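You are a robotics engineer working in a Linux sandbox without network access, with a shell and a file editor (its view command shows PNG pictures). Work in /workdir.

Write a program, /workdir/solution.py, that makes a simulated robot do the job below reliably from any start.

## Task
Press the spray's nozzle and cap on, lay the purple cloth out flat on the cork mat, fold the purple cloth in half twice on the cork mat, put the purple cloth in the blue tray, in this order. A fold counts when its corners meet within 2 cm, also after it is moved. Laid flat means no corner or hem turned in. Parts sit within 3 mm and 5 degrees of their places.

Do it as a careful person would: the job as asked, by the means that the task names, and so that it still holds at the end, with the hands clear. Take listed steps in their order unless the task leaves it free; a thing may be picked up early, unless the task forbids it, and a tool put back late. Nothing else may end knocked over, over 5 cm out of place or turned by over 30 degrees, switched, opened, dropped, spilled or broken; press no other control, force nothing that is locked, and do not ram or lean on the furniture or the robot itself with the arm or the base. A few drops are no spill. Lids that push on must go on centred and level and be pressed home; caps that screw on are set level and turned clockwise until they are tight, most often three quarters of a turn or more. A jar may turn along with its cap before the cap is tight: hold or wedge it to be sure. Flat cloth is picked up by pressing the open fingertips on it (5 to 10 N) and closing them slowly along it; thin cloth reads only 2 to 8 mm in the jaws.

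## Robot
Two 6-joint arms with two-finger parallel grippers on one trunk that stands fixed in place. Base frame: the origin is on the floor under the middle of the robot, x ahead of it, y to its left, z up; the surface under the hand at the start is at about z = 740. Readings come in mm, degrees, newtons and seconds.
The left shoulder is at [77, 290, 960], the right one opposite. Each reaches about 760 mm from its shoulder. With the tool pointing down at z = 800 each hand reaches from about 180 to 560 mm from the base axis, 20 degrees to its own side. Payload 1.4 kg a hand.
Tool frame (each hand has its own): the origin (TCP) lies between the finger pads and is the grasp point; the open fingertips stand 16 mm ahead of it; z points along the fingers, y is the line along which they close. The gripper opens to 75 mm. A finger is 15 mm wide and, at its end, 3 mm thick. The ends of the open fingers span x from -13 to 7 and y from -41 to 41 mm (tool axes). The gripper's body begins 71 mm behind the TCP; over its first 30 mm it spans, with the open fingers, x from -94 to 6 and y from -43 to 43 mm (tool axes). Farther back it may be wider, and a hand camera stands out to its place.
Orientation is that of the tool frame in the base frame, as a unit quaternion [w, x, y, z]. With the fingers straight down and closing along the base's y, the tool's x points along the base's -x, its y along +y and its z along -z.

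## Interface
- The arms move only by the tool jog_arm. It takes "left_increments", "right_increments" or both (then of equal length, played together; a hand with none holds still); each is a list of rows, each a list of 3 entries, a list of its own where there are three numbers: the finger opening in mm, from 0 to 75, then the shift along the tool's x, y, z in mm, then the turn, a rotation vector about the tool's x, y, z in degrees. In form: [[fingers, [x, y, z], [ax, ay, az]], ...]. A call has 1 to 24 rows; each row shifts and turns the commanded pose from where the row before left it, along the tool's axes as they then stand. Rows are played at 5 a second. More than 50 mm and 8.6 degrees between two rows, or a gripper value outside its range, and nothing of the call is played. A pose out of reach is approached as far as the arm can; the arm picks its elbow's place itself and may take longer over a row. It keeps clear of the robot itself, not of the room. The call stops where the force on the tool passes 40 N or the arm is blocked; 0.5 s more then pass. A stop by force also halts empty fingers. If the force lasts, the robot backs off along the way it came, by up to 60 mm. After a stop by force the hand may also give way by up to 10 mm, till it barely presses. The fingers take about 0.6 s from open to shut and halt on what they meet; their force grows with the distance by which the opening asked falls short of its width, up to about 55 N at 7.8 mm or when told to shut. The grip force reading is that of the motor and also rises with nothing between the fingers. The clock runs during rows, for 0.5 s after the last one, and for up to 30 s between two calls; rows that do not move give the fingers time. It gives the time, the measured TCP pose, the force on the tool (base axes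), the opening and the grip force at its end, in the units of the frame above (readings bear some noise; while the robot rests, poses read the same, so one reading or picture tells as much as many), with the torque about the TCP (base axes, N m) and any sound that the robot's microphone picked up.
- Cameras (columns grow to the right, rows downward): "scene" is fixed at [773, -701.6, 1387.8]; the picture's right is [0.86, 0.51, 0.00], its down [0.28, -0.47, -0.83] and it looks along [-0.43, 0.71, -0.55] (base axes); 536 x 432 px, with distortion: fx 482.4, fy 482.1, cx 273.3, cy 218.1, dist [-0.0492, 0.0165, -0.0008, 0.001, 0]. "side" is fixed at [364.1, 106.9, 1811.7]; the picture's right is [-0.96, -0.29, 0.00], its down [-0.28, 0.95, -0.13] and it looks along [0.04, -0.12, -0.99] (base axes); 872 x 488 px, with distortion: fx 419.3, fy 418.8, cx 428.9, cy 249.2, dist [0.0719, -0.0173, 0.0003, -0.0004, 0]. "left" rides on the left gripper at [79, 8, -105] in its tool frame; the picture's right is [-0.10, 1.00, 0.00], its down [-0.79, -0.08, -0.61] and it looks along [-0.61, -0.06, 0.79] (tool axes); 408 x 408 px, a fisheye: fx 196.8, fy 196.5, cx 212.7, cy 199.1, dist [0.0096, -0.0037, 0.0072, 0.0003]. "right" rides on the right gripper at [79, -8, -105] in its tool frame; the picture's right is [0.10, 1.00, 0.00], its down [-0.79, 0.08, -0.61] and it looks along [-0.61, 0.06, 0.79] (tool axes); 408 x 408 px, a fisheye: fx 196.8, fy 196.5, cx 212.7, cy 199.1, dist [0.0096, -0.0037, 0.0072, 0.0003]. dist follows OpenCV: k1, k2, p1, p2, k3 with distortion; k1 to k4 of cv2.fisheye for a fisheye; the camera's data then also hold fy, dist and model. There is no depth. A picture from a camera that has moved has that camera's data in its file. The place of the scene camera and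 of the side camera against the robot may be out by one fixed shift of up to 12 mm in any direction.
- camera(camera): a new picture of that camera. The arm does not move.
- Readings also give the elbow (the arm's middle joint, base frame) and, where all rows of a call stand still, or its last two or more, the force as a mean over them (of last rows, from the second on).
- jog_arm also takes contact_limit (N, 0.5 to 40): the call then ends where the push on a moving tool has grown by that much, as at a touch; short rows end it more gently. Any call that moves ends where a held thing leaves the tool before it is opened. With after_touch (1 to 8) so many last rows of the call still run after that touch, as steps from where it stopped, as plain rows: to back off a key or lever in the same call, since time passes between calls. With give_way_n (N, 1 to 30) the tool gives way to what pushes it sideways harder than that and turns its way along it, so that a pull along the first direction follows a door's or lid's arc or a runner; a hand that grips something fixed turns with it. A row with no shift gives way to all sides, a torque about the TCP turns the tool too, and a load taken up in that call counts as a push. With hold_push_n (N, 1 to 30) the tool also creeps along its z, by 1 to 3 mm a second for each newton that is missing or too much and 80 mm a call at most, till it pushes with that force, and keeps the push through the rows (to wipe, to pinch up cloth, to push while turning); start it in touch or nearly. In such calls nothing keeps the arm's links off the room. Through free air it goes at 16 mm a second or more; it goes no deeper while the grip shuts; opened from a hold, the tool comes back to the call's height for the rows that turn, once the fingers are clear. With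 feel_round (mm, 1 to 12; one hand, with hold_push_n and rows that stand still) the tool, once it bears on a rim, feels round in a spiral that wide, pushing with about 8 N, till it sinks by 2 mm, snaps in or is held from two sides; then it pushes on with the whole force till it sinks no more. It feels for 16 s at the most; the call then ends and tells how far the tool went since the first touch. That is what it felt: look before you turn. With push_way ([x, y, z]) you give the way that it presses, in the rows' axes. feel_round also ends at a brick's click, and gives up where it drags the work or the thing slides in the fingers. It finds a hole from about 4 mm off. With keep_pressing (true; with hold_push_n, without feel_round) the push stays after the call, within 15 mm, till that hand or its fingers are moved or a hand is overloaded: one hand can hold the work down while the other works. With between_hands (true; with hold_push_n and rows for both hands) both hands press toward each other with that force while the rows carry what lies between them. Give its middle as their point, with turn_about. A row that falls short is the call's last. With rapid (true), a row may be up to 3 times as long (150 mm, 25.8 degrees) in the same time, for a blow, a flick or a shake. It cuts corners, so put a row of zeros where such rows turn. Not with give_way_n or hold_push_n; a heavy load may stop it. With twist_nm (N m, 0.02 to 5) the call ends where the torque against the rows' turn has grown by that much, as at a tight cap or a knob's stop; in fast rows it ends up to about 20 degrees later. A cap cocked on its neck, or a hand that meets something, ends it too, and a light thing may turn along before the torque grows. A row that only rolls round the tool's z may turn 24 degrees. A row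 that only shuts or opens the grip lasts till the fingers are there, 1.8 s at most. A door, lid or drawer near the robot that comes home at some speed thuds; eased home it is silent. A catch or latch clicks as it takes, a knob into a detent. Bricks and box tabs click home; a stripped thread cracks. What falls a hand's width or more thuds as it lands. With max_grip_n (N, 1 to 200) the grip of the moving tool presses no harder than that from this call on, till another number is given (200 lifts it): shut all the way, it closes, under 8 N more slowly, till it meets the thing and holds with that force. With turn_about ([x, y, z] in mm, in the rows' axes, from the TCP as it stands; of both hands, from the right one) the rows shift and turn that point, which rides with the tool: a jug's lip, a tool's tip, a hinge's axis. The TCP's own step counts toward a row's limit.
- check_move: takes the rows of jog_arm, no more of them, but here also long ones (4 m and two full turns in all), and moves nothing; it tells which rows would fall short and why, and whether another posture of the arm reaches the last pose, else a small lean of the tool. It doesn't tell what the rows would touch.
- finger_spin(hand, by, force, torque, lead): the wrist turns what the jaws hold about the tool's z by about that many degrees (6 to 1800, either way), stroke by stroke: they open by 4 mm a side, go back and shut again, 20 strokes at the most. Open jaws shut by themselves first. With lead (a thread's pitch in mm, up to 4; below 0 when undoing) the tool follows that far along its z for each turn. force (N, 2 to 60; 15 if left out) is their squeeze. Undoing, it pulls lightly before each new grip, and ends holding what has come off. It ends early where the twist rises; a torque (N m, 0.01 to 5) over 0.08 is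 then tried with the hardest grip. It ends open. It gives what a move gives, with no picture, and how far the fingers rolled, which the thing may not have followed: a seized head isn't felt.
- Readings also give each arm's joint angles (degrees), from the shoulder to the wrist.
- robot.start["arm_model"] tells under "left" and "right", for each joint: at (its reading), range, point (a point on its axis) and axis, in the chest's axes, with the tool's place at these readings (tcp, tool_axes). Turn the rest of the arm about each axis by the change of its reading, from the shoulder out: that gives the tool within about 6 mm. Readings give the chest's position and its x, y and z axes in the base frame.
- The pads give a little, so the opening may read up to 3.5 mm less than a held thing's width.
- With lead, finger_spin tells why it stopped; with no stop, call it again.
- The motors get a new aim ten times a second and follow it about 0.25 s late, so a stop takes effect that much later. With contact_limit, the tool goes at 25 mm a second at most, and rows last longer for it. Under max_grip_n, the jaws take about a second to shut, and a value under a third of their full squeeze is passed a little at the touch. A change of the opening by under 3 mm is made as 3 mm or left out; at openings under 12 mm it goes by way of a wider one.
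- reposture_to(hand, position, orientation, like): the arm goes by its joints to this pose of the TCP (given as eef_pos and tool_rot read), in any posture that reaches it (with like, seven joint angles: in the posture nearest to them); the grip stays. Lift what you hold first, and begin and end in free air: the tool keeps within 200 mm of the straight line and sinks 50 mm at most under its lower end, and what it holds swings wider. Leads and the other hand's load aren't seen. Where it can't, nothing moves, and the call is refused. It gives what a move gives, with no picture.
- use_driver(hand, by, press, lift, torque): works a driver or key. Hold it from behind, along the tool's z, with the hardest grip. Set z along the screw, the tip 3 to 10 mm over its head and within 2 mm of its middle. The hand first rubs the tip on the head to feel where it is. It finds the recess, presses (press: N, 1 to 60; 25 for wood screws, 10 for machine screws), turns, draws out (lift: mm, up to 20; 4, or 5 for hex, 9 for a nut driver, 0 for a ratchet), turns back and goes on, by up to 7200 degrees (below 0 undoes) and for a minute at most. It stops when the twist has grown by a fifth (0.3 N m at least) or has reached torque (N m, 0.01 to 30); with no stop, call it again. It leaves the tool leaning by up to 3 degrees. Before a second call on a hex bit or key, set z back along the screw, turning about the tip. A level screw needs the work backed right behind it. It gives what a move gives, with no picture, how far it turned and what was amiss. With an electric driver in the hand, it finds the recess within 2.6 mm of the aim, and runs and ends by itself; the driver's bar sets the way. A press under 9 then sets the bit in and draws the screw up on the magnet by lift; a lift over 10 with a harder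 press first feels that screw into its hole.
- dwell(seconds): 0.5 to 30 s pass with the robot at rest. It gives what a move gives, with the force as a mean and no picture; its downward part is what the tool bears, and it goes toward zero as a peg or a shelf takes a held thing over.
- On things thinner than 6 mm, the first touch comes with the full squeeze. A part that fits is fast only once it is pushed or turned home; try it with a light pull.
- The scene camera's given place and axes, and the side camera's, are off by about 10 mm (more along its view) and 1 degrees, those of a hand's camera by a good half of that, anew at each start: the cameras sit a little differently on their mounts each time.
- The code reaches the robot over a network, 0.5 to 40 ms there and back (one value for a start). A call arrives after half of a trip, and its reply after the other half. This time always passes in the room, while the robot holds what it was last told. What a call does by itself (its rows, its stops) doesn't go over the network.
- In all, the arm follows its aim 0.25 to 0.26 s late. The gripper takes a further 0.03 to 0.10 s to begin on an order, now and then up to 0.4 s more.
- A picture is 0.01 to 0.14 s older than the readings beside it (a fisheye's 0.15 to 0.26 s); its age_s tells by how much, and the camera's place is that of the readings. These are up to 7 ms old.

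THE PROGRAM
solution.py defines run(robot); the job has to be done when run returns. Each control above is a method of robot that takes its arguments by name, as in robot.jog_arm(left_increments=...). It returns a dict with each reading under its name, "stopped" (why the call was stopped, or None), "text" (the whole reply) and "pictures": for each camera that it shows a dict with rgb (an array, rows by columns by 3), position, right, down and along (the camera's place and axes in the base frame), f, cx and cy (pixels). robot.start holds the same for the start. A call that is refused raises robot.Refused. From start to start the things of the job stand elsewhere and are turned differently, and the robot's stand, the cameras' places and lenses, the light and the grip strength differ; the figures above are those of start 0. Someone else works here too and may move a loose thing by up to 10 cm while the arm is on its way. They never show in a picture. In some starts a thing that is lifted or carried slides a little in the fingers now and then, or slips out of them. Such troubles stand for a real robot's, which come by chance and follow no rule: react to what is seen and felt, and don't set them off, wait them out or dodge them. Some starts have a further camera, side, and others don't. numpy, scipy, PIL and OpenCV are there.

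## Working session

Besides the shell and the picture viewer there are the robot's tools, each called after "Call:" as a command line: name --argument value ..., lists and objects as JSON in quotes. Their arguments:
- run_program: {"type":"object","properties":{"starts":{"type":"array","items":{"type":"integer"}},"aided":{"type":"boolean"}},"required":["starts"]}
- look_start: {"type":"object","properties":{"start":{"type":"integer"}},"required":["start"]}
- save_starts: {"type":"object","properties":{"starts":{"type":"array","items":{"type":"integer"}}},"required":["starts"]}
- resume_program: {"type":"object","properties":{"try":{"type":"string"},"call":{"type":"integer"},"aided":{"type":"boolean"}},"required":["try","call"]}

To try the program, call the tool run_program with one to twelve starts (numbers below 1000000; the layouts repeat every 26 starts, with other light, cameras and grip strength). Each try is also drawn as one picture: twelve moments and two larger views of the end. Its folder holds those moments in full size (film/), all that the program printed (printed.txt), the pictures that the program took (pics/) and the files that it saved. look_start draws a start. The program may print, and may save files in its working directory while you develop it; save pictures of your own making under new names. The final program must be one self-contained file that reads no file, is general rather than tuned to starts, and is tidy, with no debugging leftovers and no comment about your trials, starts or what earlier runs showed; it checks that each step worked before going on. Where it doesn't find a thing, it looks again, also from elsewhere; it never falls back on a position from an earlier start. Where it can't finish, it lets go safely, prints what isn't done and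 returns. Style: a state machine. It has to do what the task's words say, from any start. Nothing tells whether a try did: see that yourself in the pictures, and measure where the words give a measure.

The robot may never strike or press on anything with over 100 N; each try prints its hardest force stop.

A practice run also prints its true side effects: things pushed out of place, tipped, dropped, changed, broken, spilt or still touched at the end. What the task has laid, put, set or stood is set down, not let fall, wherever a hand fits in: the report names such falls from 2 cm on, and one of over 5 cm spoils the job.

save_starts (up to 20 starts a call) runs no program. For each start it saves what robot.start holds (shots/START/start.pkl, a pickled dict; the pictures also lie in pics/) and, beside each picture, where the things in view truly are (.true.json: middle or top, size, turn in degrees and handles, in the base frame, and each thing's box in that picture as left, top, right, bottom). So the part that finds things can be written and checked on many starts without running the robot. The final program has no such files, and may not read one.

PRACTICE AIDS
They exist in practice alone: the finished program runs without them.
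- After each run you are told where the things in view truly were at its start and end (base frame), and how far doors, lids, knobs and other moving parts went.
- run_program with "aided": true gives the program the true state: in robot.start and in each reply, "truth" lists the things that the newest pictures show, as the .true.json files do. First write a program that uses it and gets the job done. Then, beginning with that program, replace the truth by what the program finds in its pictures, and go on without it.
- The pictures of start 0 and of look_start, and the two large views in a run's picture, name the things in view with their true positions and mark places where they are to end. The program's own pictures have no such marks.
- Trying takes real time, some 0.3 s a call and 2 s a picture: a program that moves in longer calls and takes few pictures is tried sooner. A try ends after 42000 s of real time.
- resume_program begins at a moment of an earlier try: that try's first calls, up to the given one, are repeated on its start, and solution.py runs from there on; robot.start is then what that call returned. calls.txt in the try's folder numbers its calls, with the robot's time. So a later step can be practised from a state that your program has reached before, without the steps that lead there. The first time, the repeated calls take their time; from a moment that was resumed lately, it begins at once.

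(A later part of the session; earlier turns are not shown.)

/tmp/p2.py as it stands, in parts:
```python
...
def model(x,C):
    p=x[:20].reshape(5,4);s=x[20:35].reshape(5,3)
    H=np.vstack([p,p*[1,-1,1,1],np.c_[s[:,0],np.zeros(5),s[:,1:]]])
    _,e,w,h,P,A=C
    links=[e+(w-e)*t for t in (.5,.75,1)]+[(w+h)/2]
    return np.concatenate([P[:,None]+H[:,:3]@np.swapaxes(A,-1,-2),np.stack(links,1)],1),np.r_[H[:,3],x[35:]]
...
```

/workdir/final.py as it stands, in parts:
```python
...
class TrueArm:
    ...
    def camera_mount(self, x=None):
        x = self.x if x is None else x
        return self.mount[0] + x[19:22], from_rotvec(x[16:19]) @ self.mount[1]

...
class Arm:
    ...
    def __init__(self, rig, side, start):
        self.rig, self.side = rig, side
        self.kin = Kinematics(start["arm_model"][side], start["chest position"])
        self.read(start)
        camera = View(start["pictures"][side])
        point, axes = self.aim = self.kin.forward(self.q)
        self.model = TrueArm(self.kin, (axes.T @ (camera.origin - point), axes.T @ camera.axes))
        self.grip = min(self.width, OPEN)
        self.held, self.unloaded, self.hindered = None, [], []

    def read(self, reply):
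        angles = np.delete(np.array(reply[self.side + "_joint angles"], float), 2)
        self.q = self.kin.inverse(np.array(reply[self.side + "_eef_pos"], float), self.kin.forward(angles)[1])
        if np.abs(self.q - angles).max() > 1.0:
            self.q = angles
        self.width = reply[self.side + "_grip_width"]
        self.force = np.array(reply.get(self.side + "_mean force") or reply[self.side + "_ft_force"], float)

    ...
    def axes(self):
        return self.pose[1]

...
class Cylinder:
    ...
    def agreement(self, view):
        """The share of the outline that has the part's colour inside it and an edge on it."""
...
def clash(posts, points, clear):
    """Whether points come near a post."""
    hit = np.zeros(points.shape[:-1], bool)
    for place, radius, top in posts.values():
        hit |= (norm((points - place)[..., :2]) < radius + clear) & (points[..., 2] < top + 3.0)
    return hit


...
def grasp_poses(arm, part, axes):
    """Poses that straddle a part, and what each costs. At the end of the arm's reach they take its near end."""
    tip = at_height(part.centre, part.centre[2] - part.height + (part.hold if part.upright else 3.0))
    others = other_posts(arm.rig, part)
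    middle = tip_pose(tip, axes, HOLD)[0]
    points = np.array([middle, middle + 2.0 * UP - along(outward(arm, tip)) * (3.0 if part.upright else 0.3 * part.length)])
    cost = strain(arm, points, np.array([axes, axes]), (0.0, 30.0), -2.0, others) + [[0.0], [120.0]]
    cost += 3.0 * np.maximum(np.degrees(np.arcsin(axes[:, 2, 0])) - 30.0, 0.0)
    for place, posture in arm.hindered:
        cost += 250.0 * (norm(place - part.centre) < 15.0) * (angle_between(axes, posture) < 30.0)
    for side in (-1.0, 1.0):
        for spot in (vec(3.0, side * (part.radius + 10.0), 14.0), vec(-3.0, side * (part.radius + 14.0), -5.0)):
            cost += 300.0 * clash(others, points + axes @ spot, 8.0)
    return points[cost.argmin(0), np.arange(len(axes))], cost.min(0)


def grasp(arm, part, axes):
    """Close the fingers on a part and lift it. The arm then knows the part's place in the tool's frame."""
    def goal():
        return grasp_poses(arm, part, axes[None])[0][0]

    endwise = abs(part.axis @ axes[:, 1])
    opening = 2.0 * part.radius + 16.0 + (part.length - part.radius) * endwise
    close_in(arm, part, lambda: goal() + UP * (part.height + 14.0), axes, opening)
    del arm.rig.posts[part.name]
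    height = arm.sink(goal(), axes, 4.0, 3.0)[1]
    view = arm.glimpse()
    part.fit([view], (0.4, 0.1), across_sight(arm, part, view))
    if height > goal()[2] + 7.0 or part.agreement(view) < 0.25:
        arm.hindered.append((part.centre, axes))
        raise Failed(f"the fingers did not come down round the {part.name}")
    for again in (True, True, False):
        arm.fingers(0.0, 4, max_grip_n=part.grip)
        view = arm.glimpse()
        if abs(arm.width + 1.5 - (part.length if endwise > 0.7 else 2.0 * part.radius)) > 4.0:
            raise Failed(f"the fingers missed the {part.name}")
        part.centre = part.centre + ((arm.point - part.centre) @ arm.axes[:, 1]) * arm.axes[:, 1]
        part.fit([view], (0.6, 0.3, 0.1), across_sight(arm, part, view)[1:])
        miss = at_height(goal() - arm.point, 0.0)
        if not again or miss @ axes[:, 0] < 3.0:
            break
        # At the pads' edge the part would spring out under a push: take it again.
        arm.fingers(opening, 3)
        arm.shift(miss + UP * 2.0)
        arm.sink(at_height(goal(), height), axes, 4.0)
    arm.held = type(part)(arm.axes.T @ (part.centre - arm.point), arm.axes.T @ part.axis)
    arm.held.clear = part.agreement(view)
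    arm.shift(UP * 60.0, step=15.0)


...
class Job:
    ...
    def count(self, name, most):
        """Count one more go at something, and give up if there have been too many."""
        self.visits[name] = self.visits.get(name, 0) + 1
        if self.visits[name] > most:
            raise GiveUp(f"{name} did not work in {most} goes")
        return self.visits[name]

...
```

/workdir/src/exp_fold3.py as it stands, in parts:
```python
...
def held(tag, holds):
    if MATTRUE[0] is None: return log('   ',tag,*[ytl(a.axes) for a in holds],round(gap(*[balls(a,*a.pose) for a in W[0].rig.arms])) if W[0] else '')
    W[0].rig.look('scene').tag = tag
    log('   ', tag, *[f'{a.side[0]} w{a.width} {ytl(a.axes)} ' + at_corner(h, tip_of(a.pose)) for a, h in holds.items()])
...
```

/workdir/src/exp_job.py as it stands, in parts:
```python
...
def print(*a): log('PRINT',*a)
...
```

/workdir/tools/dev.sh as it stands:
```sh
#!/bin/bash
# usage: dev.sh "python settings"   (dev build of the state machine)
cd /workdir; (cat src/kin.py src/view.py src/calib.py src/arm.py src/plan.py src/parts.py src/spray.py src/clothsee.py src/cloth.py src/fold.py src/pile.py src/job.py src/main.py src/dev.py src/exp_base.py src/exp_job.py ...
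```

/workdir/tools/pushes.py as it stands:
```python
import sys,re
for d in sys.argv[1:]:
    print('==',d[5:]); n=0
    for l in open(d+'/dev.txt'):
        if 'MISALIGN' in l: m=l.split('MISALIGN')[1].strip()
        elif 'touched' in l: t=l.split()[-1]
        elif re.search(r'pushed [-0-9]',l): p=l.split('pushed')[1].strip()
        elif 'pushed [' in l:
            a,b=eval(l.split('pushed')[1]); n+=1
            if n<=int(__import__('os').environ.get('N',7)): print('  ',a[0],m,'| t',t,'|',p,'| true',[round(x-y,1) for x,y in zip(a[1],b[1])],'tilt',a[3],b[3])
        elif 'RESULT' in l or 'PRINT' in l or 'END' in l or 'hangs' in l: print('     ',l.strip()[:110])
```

```bash
cd /workdir; cp final.py solution.py; N=9 python3 tools/pushes.py runs/150_start* | grep -v -e PRINT -e END; for s in 71 309; do grep -E "FAILED|found|take |turn |grasp|closed|edge|slid|RESULT|seen" runs/150_start$s/dev.txt | cut -c1-220; done
```

```text
== 150_start101
   nozzle ahead 2.7 side -0.4 z -4.2 (19, 37) | t 4.45 | -0.0 16.31 -13.21 -3.06 True | true [0.0, 0.0, 57.0] tilt 1 0
      [124] RESULT nozzle [0.  0.  0.6] [1.0, 0.84, 0.99, 0.46]
   cap ahead 2.1 side 0.3 z -4.1 (-9, 37) | t -17.46 | 0.0 17.25 -9.57 -3.03 True | true [1.0, 0.0, 54.0] tilt 0 0
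      [254] RESULT cap [0. 0. 1.] [1.0, 0.78, 0.98, 0.46]
== 150_start123
   nozzle ahead -0.5 side 0.5 z 0.7 (-19, 36) | t -1.36 | 0.0 19.36 -16.07 -11.73 True | true [-1.0, 0.0, 57.0] tilt 1 0
      [121] RESULT nozzle [ 0.   0.  -1.6] [0.84, 0.74, 0.73, 0.87]
   cap ahead 0.7 side 0.8 z -1.9 (-20, 38) | t -7.86 | 0.0 24.87 -35.46 -19.31 True | true [0.0, 0.0, 53.0] tilt 1 1
      [258] RESULT cap [ 0.   0.  -0.8] [1.0, 0.82, 0.89, 0.87]
== 150_start127
   nozzle ahead 2.2 side -0.3 z -1.1 (14, 37) | t 2.71 | -0.0 18.08 -13.09 -4.68 True | true [0.0, 0.0, 58.0] tilt 1 0
      [124] RESULT nozzle [0.  0.  0.8] [0.99, 0.9, 0.99, 0.48]
   cap ahead 1.6 side 0.7 z -1.6 (-19, 37) | t -19.84 | 0.0 13.43 -8.86 -4.7 True | true [0.0, 0.0, 53.0] tilt 0 0
      [252] RESULT cap [0.  0.  0.8] [0.99, 0.88, 0.99, 0.48]
== 150_start149
   nozzle ahead -0.1 side 1.8 z -1.6 (9, 37) | t 1.48 | 0.0 29.84 -22.65 -15.47 False | true [3.0, 2.0, 64.0] tilt 1 0
   nozzle ahead -1.9 side 1.8 z -0.4 (9, 38) | t 3.27 | 2.0 19.21 -10.2 -1.23 False | true [1.0, -2.0, 64.0] tilt 1 0
   nozzle ahead -2.3 side 1.0 z 0.5 (9, 38) | t 0.26 | 3.5 16.57 -15.33 -9.37 True | true [0.0, 0.0, 57.0] tilt 1 0
      [190] RESULT nozzle [ 0.  0. -2.] [0.78, 0.71, 0.98, 0.77]
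== 150_start19
   nozzle ahead -3.5 side 0.7 z 2.3 (-19, 36) | t -2.14 | 0.0 18.03 -9.83 -6.27 False | true [-2.0, 0.0, 64.0] tilt 1 0
   nozzle ahead -4.5 side 0.1 z 2.7 (-20, 38) | t -0.11 | 2.0 18.78 -9.45 -3.86 False | true [1.1, 1.0, 64.0] tilt 2 0
   nozzle ahead -4.3 side -0.7 z 2.1 (-20, 38) | t -0.99 | 3.5 18.52 -15.19 -10.48 True | true [0.0, 0.0, 57.0] tilt 2 0
      [193] RESULT nozzle [ 0.   0.  -2.3] [0.83, 0.74, 0.95, 0.8]
== 150_start27
   nozzle ahead 0.3 side 0.3 z 0.0 (-20, 10) | t -0.53 | 0.0 12.76 -7.02 -1.84 True | true [0.0, 0.0, 57.0] tilt 0 0
      [115] RESULT nozzle [0.  0.  0.3] [0.99, 0.0, 1.0, 0.65]
   cap ahead -0.4 side -0.7 z 1.4 (-20, 10) | t -22.64 | 0.0 18.5 -4.42 -3.06 True | true [-1.0, 0.0, 53.0] tilt 1 0
== 150_start309
   nozzle ahead 2.0 side 0.8 z -1.9 (0, 35) | t 4.34 | -0.0 18.78 -8.64 1.4 False | true [0.0, -2.0, 64.0] tilt 0 0
   nozzle ahead 1.5 side 0.5 z -1.7 (0, 35) | t 3.91 | -2.0 16.71 -13.75 -4.14 True | true [0.0, 0.0, 57.0] tilt 1 0
      [150] RESULT nozzle [0.  0.  0.3] [0.95, 0.85, 0.99, 0.48]
== 150_start32
   nozzle ahead 1.8 side -0.6 z -1.3 (9, 27) | t 1.5 | 0.0 20.6 -12.87 -5.67 True | true [0.0, 0.0, 57.0] tilt 1 0
      [122] RESULT nozzle [0.  0.  0.3] [0.85, 0.73, 0.99, 0.28]
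   cap ahead 2.0 side -0.3 z -2.3 (9, 27) | t -20.86 | 0.0 16.54 -5.8 -2.66 True | true [0.0, 0.0, 54.0] tilt 0 0
      [252] RESULT cap [0.  0.  0.5] [1.0, 0.79, 1.0, 0.27]
== 150_start45
   nozzle ahead 2.3 side 2.1 z -2.5 (-19, 37) | t 2.81 | -0.0 18.91 -9.56 -1.05 False | true [4.0, -2.0, 64.0] tilt 1 0
   nozzle ahead 2.2 side 1.6 z -2.3 (-19, 37) | t 2.86 | -2.0 18.46 -10.38 -1.82 False | true [0.0, -1.0, 64.0] tilt 1 0
   nozzle ahead 0.4 side 1.4 z -1.4 (-20, 37) | t 1.98 | -3.5 20.61 -16.76 -9.08 True | true [0.0, 0.0, 57.0] tilt 1 0
      [199] RESULT nozzle [ 0.   0.  -0.5] [0.89, 0.77, 0.85, 0.87]
== 150_start49
   nozzle ahead 1.7 side 0.5 z -1.0 (19, 37) | t 2.21 | -0.0 20.76 -15.03 -7.12 True | true [0.0, 0.0, 57.0] tilt 0 0
      [125] RESULT nozzle [0.  0.  0.5] [0.96, 0.88, 0.99, 0.45]
   cap ahead 3.2 side 0.5 z -2.7 (9, 34) | t -18.19 | 0.0 18.78 -10.85 -5.05 True | true [0.0, 0.0, 54.0] tilt 0 0
      [257] RESULT cap [0. 0. 1.] [0.98, 0.85, 0.99, 0.45]
== 150_start71
== 150_start92
   nozzle ahead 2.5 side -0.2 z -2.0 (-90, 19) | t 3.48 | -0.0 18.95 -2.41 6.77 False | true [-0.9, -3.0, 64.0] tilt 0 0
   nozzle ahead 1.9 side -0.1 z -1.8 (-90, 20) | t 1.22 | -2.0 13.77 -5.62 1.31 True | true [0.0, 0.0, 58.0] tilt 1 0
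      [137] RESULT nozzle [0.  0.  0.7] [1.0, 0.31, 0.8, 0.48]
   cap ahead -0.2 side -0.4 z 1.2 (-100, 15) | t -23.78 | 0.0 15.82 -3.04 -2.82 True | true [-1.0, 0.0, 53.0] tilt 0 0
      [269] RESULT cap [0.  0.  0.7] [1.0, 0.3, 1.0, 0.48]
[54]     found [('bottle', [676.4, -312.6, 797.0], -100.0, 0), ('nozzle', [503.5, -349.9, 748.0], 77.0, 0), ('cap', [404.5, -338.1, 753.0], -159.0, 90)]
[60]     seen [('nozzle', [503.5, -349.9, 748.0], 77.0, 0)]
[60]    take (9, 38) 82.97 1.65
[69] FAILED the nozzle is not where it was seen 
[80]     found [('bottle', [676.4, -312.6, 797.0], -100.0, 0), ('nozzle', [436.5, -333.0, 748.0], 71.0, 0), ('cap', [404.5, -338.1, 753.0], -159.0, 90)]
[86]     seen [('nozzle', [436.5, -333.0, 748.0], 71.0, 0)]
[86]    take (9, 38) 84.98 3.67
[95] FAILED the nozzle is not where it was seen 
[106]     found [('bottle', [676.4, -312.6, 797.0], -100.0, 0), ('nozzle', [436.5, -333.0, 748.0], 71.0, 0), ('cap', [404.5, -338.1, 753.0], -159.0, 90)]
[112]     seen [('nozzle', [436.5, -333.0, 748.0], 71.0, 0)]
[112]    take (9, 38) 85.12 3.82
[121] FAILED the nozzle is not where it was seen 
[132]     found [('bottle', [676.4, -312.6, 797.0], -100.0, 0), ('nozzle', [436.5, -333.0, 748.0], 71.0, 0), ('cap', [404.5, -338.1, 753.0], -159.0, 90)]
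[138]     seen [('nozzle', [436.5, -333.0, 748.0], 71.0, 0)]
[138]    take (9, 38) 85.13 3.81
[147] FAILED the nozzle is not where it was seen 
[159]     found [('bottle', [676.4, -312.6, 797.0], -100.0, 0), ('nozzle', [436.5, -333.0, 748.0], 71.0, 0), ('cap', [404.5, -338.1, 753.0], -159.0, 90)]
[165]     seen [('nozzle', [436.5, -333.0, 748.0], 71.0, 0)]
[165]    take (9, 38) 85.19 3.88
[174] FAILED the nozzle is not where it was seen 
[185]     found [('bottle', [676.4, -312.6, 797.0], -100.0, 0), ('nozzle', [436.5, -333.0, 748.0], 71.0, 0), ('cap', [404.5, -338.1, 753.0], -159.0, 90)]
[191]     seen [('nozzle', [436.5, -333.0, 748.0], 71.0, 0)]
[191]    take (9, 38) 85.19 3.88
[200] FAILED the nozzle is not where it was seen 
[211]     found [('bottle', [676.4, -312.6, 797.0], -100.0, 0), ('nozzle', [436.5, -333.0, 748.0], 71.0, 0), ('cap', [404.5, -338.1, 753.0], -159.0, 90)]
[217]     seen [('nozzle', [436.5, -333.0, 748.0], 71.0, 0)]
[217]    take (9, 38) 85.14 3.82
[226] FAILED the nozzle is not where it was seen 
[237]     found [('bottle', [676.4, -312.6, 797.0], -100.0, 0), ('nozzle', [436.5, -333.0, 748.0], 71.0, 0), ('cap', [404.5, -338.1, 753.0], -159.0, 90)]
[243]     seen [('nozzle', [436.5, -333.0, 748.0], 71.0, 0)]
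[243]    take (9, 38) 85.2 3.88
[252] FAILED the nozzle is not where it was seen 
[263]     found [('bottle', [676.4, -312.6, 797.0], -100.0, 0), ('nozzle', [436.5, -333.0, 748.0], 71.0, 0), ('cap', [404.5, -338.1, 753.0], -159.0, 90)]
[269]     seen [('nozzle', [436.5, -333.0, 748.0], 71.0, 0)]
[269]    take (9, 38) 85.04 3.72
[278] FAILED the nozzle is not where it was seen 
[57]     found [('bottle', [656.2, -253.6, 797.0], -25.0, 0), ('nozzle', [422.2, -253.9, 748.0], 79.0, 0), ('cap', [366.9, -360.7, 753.0], -176.0, 90)]
[63]     seen [('nozzle', [422.2, -253.9, 748.0], 79.0, 0)]
[63]    take (4, 35) 80.62 0.22
[83]    grasp [ 422.  -254.9  748.2] 1.0 [-0.1  0.7 -0.7]
[86]    edge 0.38
[86]    closed 12.5 0.67 [ 4.3  0.  11.3]
[97]       slid [-0.  0.  0.] 0.76
[125]       slid [-0.1 -0.  -0.1] 0.77
[150] RESULT nozzle [0.  0.  0.3] [0.95, 0.85, 0.99, 0.48]
[160]     found [('bottle', [656.2, -253.6, 797.0], -26.0, 0), ('nozzle', [656.2, -253.6, 854.0], 71.0, 1), ('cap', [366.9, -360.7, 753.0], -176.0, 90)]
[166]     seen [('cap', [366.9, -360.7, 753.0], -176.0, 90)]
[166]    turn cap (4, -35) (-65, 50) 159.15 67.52 [-0.   0.1 -1. ]
[175] FAILED the cap is not where it was seen 
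[186]     found [('bottle', [656.2, -253.6, 797.0], -26.0, 0), ('nozzle', [656.2, -253.6, 854.0], 71.0, 1), ('cap', [412.1, -272.8, 753.0], -135.0, 90)]
[192]     seen [('cap', [412.1, -272.8, 753.0], -135.0, 90)]
[192]    turn cap (-44, 45) (-105, -45) 4.1 0.4 [ 0. -0. -1.]
[212]    grasp [ 412.3 -274.5  753.3] 0.63 [ 0.  -0.3  1.1]
[215]    edge 0.14
[215]    closed 24.9 0.66 [ 1.8 -0.   8.5]
[219]       slid [-0.6 -0.   0.6] 0.86
[235]     seen [('cap', [393.5, -156.8, 761.0], -139.0, 0)]
[235]    take (25, 35) 78.55 0.18
[257]    grasp [ 393.  -157.7  761.2] 0.55 [-0.3 -0.1  0.2]
[260]    edge 0.62
[260]    closed 25.1 0.55 [ 5.8  0.  13. ]
[271] FAILED the cap slipped out of the fingers 
```

```bash
cd /workdir && python3 - <<'E'
def sub(f,a,b):
    s=open(f).read(); assert s.count(a)==1,(f,a,s.count(a)); open(f,'w').write(s.replace(a,b))
S='src/spray.py'
sub('src/arm.py','self.hindered = None','self.tried = None')
sub(S,'''    for place, posture in arm.hindered:''','''    sight = tip + (points + axes @ arm.model.camera_mount()[0] - tip) * np.linspace(0.1, 0.8, 8)[:, None, None, None]
    cost += 150.0 * clash(others, sight, 0.5 * part.radius).any(0)
    for place, posture in arm.tried:''')
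sub(S,'''    """Poses that straddle a part, and what each costs. At the end of the arm's reach they take its near end."""
''','''    """Poses that straddle a part, and what each costs. At the end of the arm's reach they take its near end.

    Other parts should be clear of the fingers and of the camera's sight, and a posture that has failed is shunned."""
''')
sub(S,'''        arm.hindered.append((part.centre, axes))
''','')
sub(S,'''    endwise = abs(part.axis @ axes[:, 1])
''','''    arm.tried.append((part.centre, axes))
    endwise = abs(part.axis @ axes[:, 1])
''')
sub(S,'''    arm.held.clear = part.agreement(view)
''','''    arm.held.clear, arm.tried = part.agreement(view), []
''')
E
cat > tools/spr.py <<'E'
import sys,re
for d in sys.argv[1:]:
    t=open(d+'/dev.txt').read()
    ends=re.findall(r' end (\[.*)',t); e=[]
    for x in ends:
        a=eval(x); e.append((a[0][0],[round(p-q,1) for p,q in zip(a[0][1],a[1][1])],a[0][3]))
    print(d[5:],'L',int(d.split('start')[1])%26,'pushes',''.join('+' if p=='True' else '-' for p in re.findall(r'pushed [-0-9].* (\w+)\n',t)),'hang'*t.count('hangs'),e,re.findall(r'END (\S+)',t))
    for f in re.findall(r'(\[\d+\]) FAILED (.*)',t): print('      ',f[0],f[1][:120])
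E
tools/py tools/final.py; tools/dev.sh "TMAX=400;STOP=('locate_tray',)"
```

```text
lines 2511 PAR inlined 0 undefined set()
unused ['__init__']
long lines 0
```

Call:
run_program --starts '[71,1040,1042,1043,1044,1045,1047,1048,1049,1050,1051,1052]' --aided true

```text
start 71: the program ran to its end; ended at 320 s after 289 calls; force stops 0; side effects: none; picture: runs/151_start71/film.png
truly, at the start (base frame, mm): screen spray bottle middle [672.0, -320.0, 797.0], turned -100.0 degrees; black spray nozzle middle [499.0, -357.0, 748.0], turned 77.0 degrees; teal spray cap middle [400.0, -345.0, 753.0], turned -159.0 degrees; purple cloth middle [443.0, 279.0, 760.0], its own corners [[512.0, 337.0, 746.0], [509.0, 250.0, 741.0], [369.0, 229.0, 741.0], [363.0, 367.0, 741.0]], 28% lying open; cork mat top [488.0, -70.0, 743.0], turned -90.0 degrees; blue tray top [683.0, 260.0, 744.0], turned -90.0 degrees; new display middle [441.0, -456.0, 755.0], turned -90.0 degrees; cracked display middle [508.0, -607.0, 775.0], turned -90.0 degrees; small parts board middle [513.0, -456.0, 746.0], turned -90.0 degrees; blue keypad cover middle [508.0, -633.0, 777.0], turned -90.0 degrees
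truly, at the end (base frame, mm): screen spray bottle middle [672.0, -320.0, 797.0], turned -99.0 degrees; black spray nozzle middle [672.0, -320.0, 854.0], turned 46.0 degrees; teal spray cap middle [672.0, -320.0, 850.0], turned 76.0 degrees; purple cloth middle [443.0, 279.0, 760.0], its own corners [[512.0, 337.0, 746.0], [509.0, 250.0, 741.0], [369.0, 229.0, 741.0], [363.0, 367.0, 741.0]], 28% lying open; cork mat top [488.0, -70.0, 743.0], turned -90.0 degrees; blue tray top [683.0, 260.0, 744.0], turned -90.0 degrees; small parts board middle [513.0, -456.0, 746.0], turned -90.0 degrees; new display middle [441.0, -456.0, 755.0], turned -90.0 degrees; cracked display middle [508.0, -607.0, 775.0], turned -90.0 degrees; keypad cellphone leaflet middle [747.0, -633.0, 873.0], turned -90.0 degrees; blue keypad cover middle [508.0, -633.0, 777.0], turned -90.0 degrees

start 1040: the program ran to its end; ended at 273 s after 245 calls; force stops 0; side effects: none; picture: runs/151_start1040/film.png
truly, at the start (base frame, mm): screen spray bottle middle [486.0, -245.0, 797.0], turned -74.0 degrees; black spray nozzle middle [389.0, -268.0, 748.0], turned 77.0 degrees; teal spray cap middle [341.0, -250.0, 753.0], turned 71.0 degrees; purple cloth middle [371.0, 322.0, 759.0], its own corners [[451.0, 321.0, 743.0], [423.0, 248.0, 741.0], [302.0, 335.0, 741.0], [381.0, 419.0, 741.0]], 24% lying open; cork mat top [438.0, -20.0, 743.0], turned -90.0 degrees; blue tray top [633.0, 310.0, 744.0], turned -90.0 degrees; new display middle [391.0, -406.0, 755.0], turned -90.0 degrees; cracked display middle [458.0, -557.0, 775.0], turned -90.0 degrees; blue keypad cover middle [458.0, -583.0, 777.0], turned -90.0 degrees; small parts board middle [463.0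, -406.0, 746.0], turned -90.0 degrees; red scrap tray middle [463.0, -751.0, 752.0], turned -90.0 degrees
truly, at the end (base frame, mm): screen spray bottle middle [486.0, -244.0, 797.0], turned -74.0 degrees; black spray nozzle middle [486.0, -244.0, 855.0], turned 161.0 degrees; teal spray cap middle [486.0, -244.0, 850.0], turned 81.0 degrees; purple cloth middle [371.0, 322.0, 759.0], its own corners [[451.0, 321.0, 743.0], [423.0, 248.0, 741.0], [302.0, 335.0, 741.0], [381.0, 419.0, 741.0]], 24% lying open; cork mat top [438.0, -20.0, 743.0], turned -90.0 degrees; blue tray top [633.0, 310.0, 744.0], turned -90.0 degrees; new display middle [391.0, -406.0, 755.0], turned -90.0 degrees; small parts board middle [463.0, -406.0, 746.0], turned -90.0 degrees; cracked display middle [458.0, -557.0, 775.0], turned -90.0 degrees; blue keypad cover middle [458.0, -583.0, 777.0], turned -90.0 degrees; blue tray middle [633.0, 310.0, 755.0], turned -90.0 degrees

start 1042: the program ran to its end; ended at 442 s after 415 calls; force stops 0; side effects: none; picture: runs/151_start1042/film.png
truly, at the start (base frame, mm): screen spray bottle middle [296.0, -281.0, 797.0], turned -51.0 degrees; black spray nozzle middle [410.0, -270.0, 748.0], turned 41.0 degrees; teal spray cap middle [606.0, -227.0, 753.0], turned -101.0 degrees; purple cloth middle [356.0, 263.0, 757.0], its own corners [[438.0, 275.0, 742.0], [401.0, 203.0, 741.0], [280.0, 263.0, 741.0], [300.0, 387.0, 741.0]], 32% lying open; cork mat top [388.0, -20.0, 743.0], turned -90.0 degrees; blue tray top [583.0, 310.0, 744.0], turned -90.0 degrees; new display middle [341.0, -406.0, 755.0], turned -90.0 degrees; cracked display middle [408.0, -557.0, 775.0], turned -90.0 degrees; blue keypad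 cover middle [408.0, -583.0, 777.0], turned -90.0 degrees; small parts board middle [413.0, -406.0, 746.0], turned -90.0 degrees; blue tray middle [583.0, 310.0, 755.0], turned -90.0 degrees; red scrap tray middle [413.0, -751.0, 752.0], turned -90.0 degrees; keypad cellphone leaflet middle [647.0, -583.0, 873.0], turned -90.0 degrees
truly, at the end (base frame, mm): screen spray bottle middle [296.0, -280.0, 797.0], turned -51.0 degrees; black spray nozzle middle [296.0, -280.0, 854.0], turned 1.0 degrees; teal spray cap middle [385.0, -147.0, 756.0], turned 111.0 degrees; purple cloth middle [356.0, 263.0, 757.0], its own corners [[438.0, 275.0, 742.0], [401.0, 203.0, 741.0], [280.0, 263.0, 741.0], [300.0, 387.0, 741.0]], 32% lying open; cork mat top [388.0, -20.0, 743.0], turned -90.0 degrees; blue tray top [583.0, 310.0, 744.0], turned -90.0 degrees; small parts board middle [413.0, -406.0, 746.0], turned -90.0 degrees; new display middle [341.0, -406.0, 755.0], turned -90.0 degrees; blue tray middle [583.0, 310.0, 755.0], turned -90.0 degrees; cracked display middle [408.0, -557.0, 775.0], turned -90.0 degrees; blue keypad cover middle [408.0, -583.0, 777.0], turned -90.0 degrees

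start 1043: the program ran to its end; ended at 342 s after 312 calls; force stops 0; side effects: none; picture: runs/151_start1043/film.png
truly, at the start (base frame, mm): screen spray bottle middle [352.0, -407.0, 797.0], turned -98.0 degrees; black spray nozzle middle [435.0, -234.0, 748.0], turned -66.0 degrees; teal spray cap middle [425.0, -281.0, 753.0], turned -25.0 degrees; purple cloth middle [435.0, 336.0, 760.0], its own corners [[512.0, 374.0, 743.0], [502.0, 288.0, 742.0], [373.0, 289.0, 741.0], [401.0, 379.0, 793.0]], 24% lying open; cork mat top [488.0, -20.0, 743.0], turned -90.0 degrees; blue tray top [683.0, 310.0, 744.0], turned -90.0 degrees; new display middle [441.0, -406.0, 755.0], turned -90.0 degrees; cracked display middle [508.0, -557.0, 775.0], turned -90.0 degrees; blue keypad cover middle [508.0, -583.0, 777.0], turned -90.0 degrees; small parts board middle [513.0, -406.0, 746.0], turned -90.0 degrees
truly, at the end (base frame, mm): screen spray bottle middle [351.0, -407.0, 797.0], turned -98.0 degrees; black spray nozzle middle [351.0, -407.0, 854.0], turned -96.0 degrees; teal spray cap middle [351.0, -407.0, 850.0], turned -144.0 degrees; purple cloth middle [435.0, 336.0, 760.0], its own corners [[512.0, 374.0, 743.0], [502.0, 288.0, 742.0], [373.0, 289.0, 741.0], [401.0, 379.0, 793.0]], 24% lying open; cork mat top [488.0, -20.0, 743.0], turned -90.0 degrees; blue tray top [683.0, 310.0, 744.0], turned -90.0 degrees; new display middle [441.0, -406.0, 755.0], turned -90.0 degrees; small parts board middle [513.0, -406.0, 746.0], turned -90.0 degrees; cracked display middle [508.0, -557.0, 775.0], turned -90.0 degrees; blue keypad cover middle [508.0, -583.0, 777.0], turned -90.0 degrees

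start 1044: the program ran to its end; ended at 315 s after 287 calls; force stops 0; side effects: none; picture: runs/151_start1044/film.png
truly, at the start (base frame, mm): screen spray bottle middle [515.0, -283.0, 797.0], turned 98.0 degrees; black spray nozzle middle [438.0, -335.0, 748.0], turned 107.0 degrees; teal spray cap middle [590.0, -305.0, 753.0], turned -175.0 degrees; purple cloth middle [493.0, 298.0, 759.0], its own corners [[562.0, 332.0, 746.0], [539.0, 253.0, 741.0], [437.0, 276.0, 741.0], [420.0, 395.0, 741.0]], 26% lying open; cork mat top [538.0, -70.0, 743.0], turned -90.0 degrees; blue tray top [733.0, 260.0, 744.0], turned -90.0 degrees; new display middle [491.0, -456.0, 755.0], turned -90.0 degrees; cracked display middle [558.0, -607.0, 775.0], turned -90.0 degrees; blue keypad cover middle [558.0, -633.0, 777.0], turned -90.0 degrees; small parts board middle [563.0, -456.0, 746.0], turned -90.0 degrees
truly, at the end (base frame, mm): screen spray bottle middle [514.0, -282.0, 797.0], turned 98.0 degrees; black spray nozzle middle [514.0, -282.0, 855.0], turned 151.0 degrees; teal spray cap middle [514.0, -282.0, 850.0], turned -62.0 degrees; purple cloth middle [493.0, 298.0, 759.0], its own corners [[562.0, 332.0, 746.0], [539.0, 253.0, 741.0], [437.0, 276.0, 741.0], [420.0, 395.0, 741.0]], 26% lying open; cork mat top [538.0, -70.0, 743.0], turned -90.0 degrees; blue tray top [733.0, 260.0, 744.0], turned -90.0 degrees; new display middle [491.0, -456.0, 755.0], turned -90.0 degrees; small parts board middle [563.0, -456.0, 746.0], turned -90.0 degrees; cracked display middle [558.0, -607.0, 775.0], turned -90.0 degrees; blue keypad cover middle [558.0, -633.0, 777.0], turned -90.0 degrees

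start 1045: the program ran to its end; ended at 286 s after 246 calls; force stops 0; side effects: none; picture: runs/151_start1045/film.png
truly, at the start (base frame, mm): screen spray bottle middle [431.0, -272.0, 797.0], turned 127.0 degrees; black spray nozzle middle [368.0, -244.0, 748.0], turned -67.0 degrees; teal spray cap middle [328.0, -317.0, 753.0], turned 93.0 degrees; purple cloth middle [437.0, 316.0, 762.0], its own corners [[512.0, 362.0, 742.0], [512.0, 275.0, 741.0], [378.0, 271.0, 741.0], [401.0, 403.0, 741.0]], 26% lying open; cork mat top [488.0, -20.0, 743.0], turned -90.0 degrees; blue tray top [683.0, 310.0, 744.0], turned -90.0 degrees; new display middle [441.0, -406.0, 755.0], turned -90.0 degrees; small parts board middle [513.0, -406.0, 746.0], turned -90.0 degrees
truly, at the end (base frame, mm): screen spray bottle middle [430.0, -272.0, 797.0], turned 127.0 degrees; black spray nozzle middle [430.0, -272.0, 854.0], turned 118.0 degrees; teal spray cap middle [430.0, -272.0, 850.0], turned 6.0 degrees; purple cloth middle [437.0, 316.0, 762.0], its own corners [[512.0, 362.0, 742.0], [512.0, 275.0, 741.0], [378.0, 271.0, 741.0], [401.0, 403.0, 741.0]], 26% lying open; cork mat top [488.0, -20.0, 743.0], turned -90.0 degrees; blue tray top [683.0, 310.0, 744.0], turned -90.0 degrees; new display middle [441.0, -406.0, 755.0], turned -90.0 degrees; small parts board middle [513.0, -406.0, 746.0], turned -90.0 degrees; cracked display middle [508.0, -557.0, 775.0], turned -90.0 degrees; blue keypad cover middle [508.0, -583.0, 777.0], turned -90.0 degrees

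start 1047: the program ran to its end; ended at 399 s after 372 calls; force stops 0; side effects: none; picture: runs/151_start1047/film.png
truly, at the start (base frame, mm): screen spray bottle middle [505.0, -295.0, 797.0], turned -22.0 degrees; black spray nozzle middle [681.0, -186.0, 748.0], turned -71.0 degrees; teal spray cap middle [388.0, -263.0, 753.0], turned 121.0 degrees; purple cloth middle [397.0, 373.0, 760.0], its own corners [[476.0, 394.0, 754.0], [451.0, 316.0, 742.0], [315.0, 346.0, 741.0], [344.0, 479.0, 743.0]], 28% lying open; cork mat top [438.0, -20.0, 743.0], turned -90.0 degrees; blue tray top [633.0, 310.0, 744.0], turned -90.0 degrees; new display middle [391.0, -406.0, 755.0], turned -90.0 degrees; cracked display middle [458.0, -557.0, 775.0], turned -90.0 degrees; blue keypad cover middle [458.0, -583.0, 777.0], turned -90.0 degrees; small parts board middle [463.0, -406.0, 746.0], turned -90.0 degrees; red scrap tray middle [463.0, -751.0, 752.0], turned -90.0 degrees; blue tray middle [633.0, 310.0, 755.0], turned -90.0 degrees
truly, at the end (base frame, mm): screen spray bottle middle [503.0, -295.0, 797.0], turned -23.0 degrees; black spray nozzle middle [503.0, -295.0, 854.0], turned -77.0 degrees; teal spray cap middle [503.0, -295.0, 850.0], turned -136.0 degrees; purple cloth middle [397.0, 373.0, 760.0], its own corners [[476.0, 394.0, 754.0], [451.0, 316.0, 742.0], [315.0, 346.0, 741.0], [344.0, 479.0, 743.0]], 28% lying open; cork mat top [438.0, -20.0, 743.0], turned -90.0 degrees; blue tray top [633.0, 310.0, 744.0], turned -90.0 degrees; new display middle [391.0, -406.0, 755.0], turned -90.0 degrees; small parts board middle [463.0, -406.0, 746.0], turned -90.0 degrees; cracked display middle [458.0, -557.0, 775.0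], turned -90.0 degrees; blue keypad cover middle [458.0, -583.0, 777.0], turned -90.0 degrees; blue tray middle [633.0, 310.0, 755.0], turned -90.0 degrees; keypad cellphone leaflet middle [697.0, -583.0, 873.0], turned -90.0 degrees

start 1048: the program ran to its end; ended at 337 s after 291 calls; force stops 0; side effects: none; picture: runs/151_start1048/film.png
truly, at the start (base frame, mm): screen spray bottle middle [421.0, -311.0, 797.0], turned 146.0 degrees; black spray nozzle middle [319.0, -321.0, 748.0], turned -52.0 degrees; teal spray cap middle [642.0, -341.0, 753.0], turned -154.0 degrees; purple cloth middle [400.0, 219.0, 758.0], its own corners [[483.0, 238.0, 741.0], [443.0, 160.0, 741.0], [324.0, 205.0, 741.0], [348.0, 337.0, 741.0]], 30% lying open; cork mat top [438.0, -70.0, 743.0], turned -90.0 degrees; blue tray top [633.0, 260.0, 744.0], turned -90.0 degrees; new display middle [391.0, -456.0, 755.0], turned -90.0 degrees; cracked display middle [458.0, -607.0, 775.0], turned -90.0 degrees; small parts board middle [463.0, -456.0, 746.0], turned -90.0 degrees; blue keypad cover middle [458.0, -633.0, 777.0], turned -90.0 degrees
truly, at the end (base frame, mm): screen spray bottle middle [421.0, -311.0, 797.0], turned 146.0 degrees; black spray nozzle middle [421.0, -311.0, 855.0], turned -113.0 degrees; teal spray cap middle [421.0, -311.0, 850.0], turned 74.0 degrees; purple cloth middle [400.0, 219.0, 758.0], its own corners [[483.0, 238.0, 741.0], [443.0, 160.0, 741.0], [324.0, 205.0, 741.0], [348.0, 337.0, 741.0]], 30% lying open; cork mat top [438.0, -70.0, 743.0], turned -90.0 degrees; blue tray top [633.0, 260.0, 744.0], turned -90.0 degrees; new display middle [391.0, -456.0, 755.0], turned -90.0 degrees; small parts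 board middle [463.0, -456.0, 746.0], turned -90.0 degrees; cracked display middle [458.0, -607.0, 775.0], turned -90.0 degrees; blue tray middle [633.0, 260.0, 755.0], turned -90.0 degrees; blue keypad cover middle [458.0, -633.0, 777.0], turned -90.0 degrees

start 1049: the program ran to its end; ended at 387 s after 362 calls; force stops 0; side effects: none; picture: runs/151_start1049/film.png
truly, at the start (base frame, mm): screen spray bottle middle [411.0, -402.0, 797.0], turned 3.0 degrees; black spray nozzle middle [370.0, -285.0, 748.0], turned 41.0 degrees; teal spray cap middle [592.0, -337.0, 753.0], turned -72.0 degrees; purple cloth middle [469.0, 280.0, 760.0], its own corners [[550.0, 273.0, 742.0], [493.0, 208.0, 741.0], [391.0, 303.0, 741.0], [492.0, 371.0, 741.0]], 26% lying open; cork mat top [538.0, -70.0, 743.0], turned -90.0 degrees; blue tray top [733.0, 260.0, 744.0], turned -90.0 degrees; new display middle [491.0, -456.0, 755.0], turned -90.0 degrees; blue keypad cover middle [558.0, -633.0, 777.0], turned -90.0 degrees; small parts board middle [563.0, -456.0, 746.0], turned -90.0 degrees
truly, at the end (base frame, mm): screen spray bottle middle [411.0, -400.0, 797.0], turned 3.0 degrees; black spray nozzle middle [411.0, -400.0, 854.0], turned 31.0 degrees; teal spray cap middle [411.0, -400.0, 850.0], turned -83.0 degrees; purple cloth middle [469.0, 280.0, 760.0], its own corners [[550.0, 273.0, 742.0], [493.0, 208.0, 741.0], [391.0, 303.0, 741.0], [492.0, 371.0, 741.0]], 26% lying open; cork mat top [538.0, -70.0, 743.0], turned -90.0 degrees; blue tray top [733.0, 260.0, 744.0], turned -90.0 degrees; new display middle [491.0, -456.0, 755.0], turned -90.0 degrees; small parts board middle [563.0, -456.0, 746.0], turned -90.0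 degrees; blue keypad cover middle [558.0, -633.0, 777.0], turned -90.0 degrees

start 1050: the program ran to its end; ended at 282 s after 245 calls; force stops 0; side effects: none; picture: runs/151_start1050/film.png
truly, at the start (base frame, mm): screen spray bottle middle [462.0, -276.0, 797.0], turned -55.0 degrees; black spray nozzle middle [406.0, -268.0, 748.0], turned -148.0 degrees; teal spray cap middle [629.0, -252.0, 753.0], turned 48.0 degrees; purple cloth middle [472.0, 343.0, 759.0], its own corners [[556.0, 360.0, 741.0], [522.0, 282.0, 742.0], [387.0, 318.0, 741.0], [416.0, 461.0, 741.0]], 31% lying open; cork mat top [538.0, -20.0, 743.0], turned -90.0 degrees; blue tray top [733.0, 310.0, 744.0], turned -90.0 degrees; new display middle [491.0, -406.0, 755.0], turned -90.0 degrees; cracked display middle [558.0, -557.0, 775.0], turned -90.0 degrees; blue keypad cover middle [558.0, -583.0, 777.0], turned -90.0 degrees; small parts board middle [563.0, -406.0, 746.0], turned -90.0 degrees
truly, at the end (base frame, mm): screen spray bottle middle [461.0, -277.0, 797.0], turned -55.0 degrees; black spray nozzle middle [461.0, -277.0, 854.0], turned 67.0 degrees; teal spray cap middle [461.0, -277.0, 850.0], turned 77.0 degrees; purple cloth middle [472.0, 343.0, 759.0], its own corners [[556.0, 360.0, 741.0], [522.0, 282.0, 742.0], [387.0, 318.0, 741.0], [416.0, 461.0, 741.0]], 31% lying open; cork mat top [538.0, -20.0, 743.0], turned -90.0 degrees; blue tray top [733.0, 310.0, 744.0], turned -90.0 degrees; new display middle [491.0, -406.0, 755.0], turned -90.0 degrees; small parts board middle [563.0, -406.0, 746.0], turned -90.0 degrees; cracked display middle [558.0, -557.0, 775.0], turned -90.0 degrees; blue keypad cover middle [558.0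, -583.0, 777.0], turned -90.0 degrees

start 1051: the program ran to its end; ended at 409 s after 377 calls; force stops 0; side effects: none; picture: runs/151_start1051/film.png
truly, at the start (base frame, mm): screen spray bottle middle [593.0, -276.0, 797.0], turned 165.0 degrees; black spray nozzle middle [410.0, -289.0, 748.0], turned -45.0 degrees; teal spray cap middle [365.0, -291.0, 753.0], turned 80.0 degrees; purple cloth middle [426.0, 292.0, 759.0], its own corners [[509.0, 292.0, 741.0], [466.0, 216.0, 741.0], [358.0, 305.0, 741.0], [449.0, 390.0, 741.0]], 27% lying open; cork mat top [488.0, -20.0, 743.0], turned -90.0 degrees; blue tray top [683.0, 310.0, 744.0], turned -90.0 degrees; new display middle [441.0, -406.0, 755.0], turned -90.0 degrees; cracked display middle [508.0, -557.0, 775.0], turned -90.0 degrees; blue keypad cover middle [508.0, -583.0, 777.0], turned -90.0 degrees; small parts board middle [513.0, -406.0, 746.0], turned -90.0 degrees
truly, at the end (base frame, mm): screen spray bottle middle [595.0, -276.0, 797.0], turned 165.0 degrees; black spray nozzle middle [595.0, -276.0, 854.0], turned -80.0 degrees; teal spray cap middle [381.0, -145.0, 761.0], turned -133.0 degrees; purple cloth middle [426.0, 292.0, 759.0], its own corners [[509.0, 292.0, 741.0], [466.0, 216.0, 741.0], [358.0, 305.0, 741.0], [449.0, 390.0, 741.0]], 27% lying open; cork mat top [488.0, -20.0, 743.0], turned -90.0 degrees; blue tray top [683.0, 310.0, 744.0], turned -90.0 degrees; new display middle [441.0, -406.0, 755.0], turned -90.0 degrees; small parts board middle [513.0, -406.0, 746.0], turned -90.0 degrees; cracked display middle [508.0, -557.0, 775.0], turned -90.0 degrees

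start 1052: the program ran to its end; ended at 401 s after 354 calls; force stops 0; side effects: none; picture: runs/151_start1052/film.png
truly, at the start (base frame, mm): screen spray bottle middle [421.0, -286.0, 797.0], turned 59.0 degrees; black spray nozzle middle [697.0, -268.0, 748.0], turned -175.0 degrees; teal spray cap middle [570.0, -238.0, 753.0], turned 137.0 degrees; purple cloth middle [417.0, 320.0, 758.0], its own corners [[500.0, 334.0, 741.0], [463.0, 258.0, 742.0], [325.0, 313.0, 741.0], [362.0, 434.0, 741.0]], 30% lying open; cork mat top [488.0, -20.0, 743.0], turned -90.0 degrees; blue tray top [683.0, 310.0, 744.0], turned -90.0 degrees; new display middle [441.0, -406.0, 755.0], turned -90.0 degrees; cracked display middle [508.0, -557.0, 775.0], turned -90.0 degrees; blue keypad cover middle [508.0, -583.0, 777.0], turned -90.0 degrees; small parts board middle [513.0, -406.0, 746.0], turned -90.0 degrees
truly, at the end (base frame, mm): screen spray bottle middle [421.0, -285.0, 797.0], turned 59.0 degrees; black spray nozzle middle [421.0, -285.0, 855.0], turned -106.0 degrees; teal spray cap middle [421.0, -285.0, 850.0], turned 151.0 degrees; purple cloth middle [417.0, 320.0, 758.0], its own corners [[500.0, 334.0, 741.0], [463.0, 258.0, 742.0], [325.0, 313.0, 741.0], [362.0, 434.0, 741.0]], 30% lying open; cork mat top [488.0, -20.0, 743.0], turned -90.0 degrees; blue tray top [683.0, 310.0, 744.0], turned -90.0 degrees; new display middle [441.0, -406.0, 755.0], turned -90.0 degrees; small parts board middle [513.0, -406.0, 746.0], turned -90.0 degrees; cracked display middle [508.0, -557.0, 775.0], turned -90.0 degrees; blue keypad cover middle [508.0, -583.0, 777.0], turned -90.0 degrees
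```

```bash
cd /workdir; cp final.py solution.py; python3 tools/spr.py runs/151_start*
```

```text
151_start1040 L 0 pushes ++  [('nozzle', [0.0, 0.0, 58.0], 0), ('cap', [0.0, 0.0, 53.0], 0)] ['273.0']
151_start1042 L 2 pushes -----+  [('nozzle', [0.0, 0.0, 57.0], 1)] ['442.4']
       [96] the nozzle slipped out of the fingers 
       [123] the nozzle is not where it was seen 
151_start1043 L 3 pushes ++  [('nozzle', [0.0, 0.0, 57.0], 0), ('cap', [0.0, 0.0, 53.0], 0)] ['341.8']
       [160] the cap slipped out of the fingers 
       [178] the cap is not where it was seen 
151_start1044 L 4 pushes ++  [('nozzle', [0.0, 0.0, 58.0], 4), ('cap', [0.0, 0.0, 53.0], 0)] ['315.4']
151_start1045 L 5 pushes ++  [('nozzle', [0.0, 0.0, 57.0], 1), ('cap', [0.0, 0.0, 53.0], 0)] ['286.4']
151_start1047 L 7 pushes +---+  [('nozzle', [0.0, 0.0, 57.0], 2), ('cap', [0.0, 0.0, 53.0], 0)] ['399.1']
151_start1048 L 8 pushes ++  [('nozzle', [0.0, 0.0, 58.0], 0), ('cap', [0.0, 0.0, 53.0], 0)] ['337.2']
151_start1049 L 9 pushes -----++  [('nozzle', [0.0, 0.0, 57.0], 1), ('cap', [0.0, 0.0, 53.0], 0)] ['387.0']
151_start1050 L 10 pushes ++  [('nozzle', [0.0, 0.0, 57.0], 0), ('cap', [0.0, 0.0, 53.0], 0)] ['282.1']
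151_start1051 L 11 pushes +------  [('nozzle', [0.0, 0.0, 57.0], 1)] ['409.5']
       [377] the part did not go on the bottle 
151_start1052 L 12 pushes ++  [('nozzle', [0.0, 0.0, 58.0], 1), ('cap', [0.0, 0.0, 53.0], 0)] ['400.7']
151_start71 L 19 pushes -++  [('nozzle', [1.0, 0.0, 57.0], 1), ('cap', [0.0, 0.0, 53.0], 0)] ['319.8']
```

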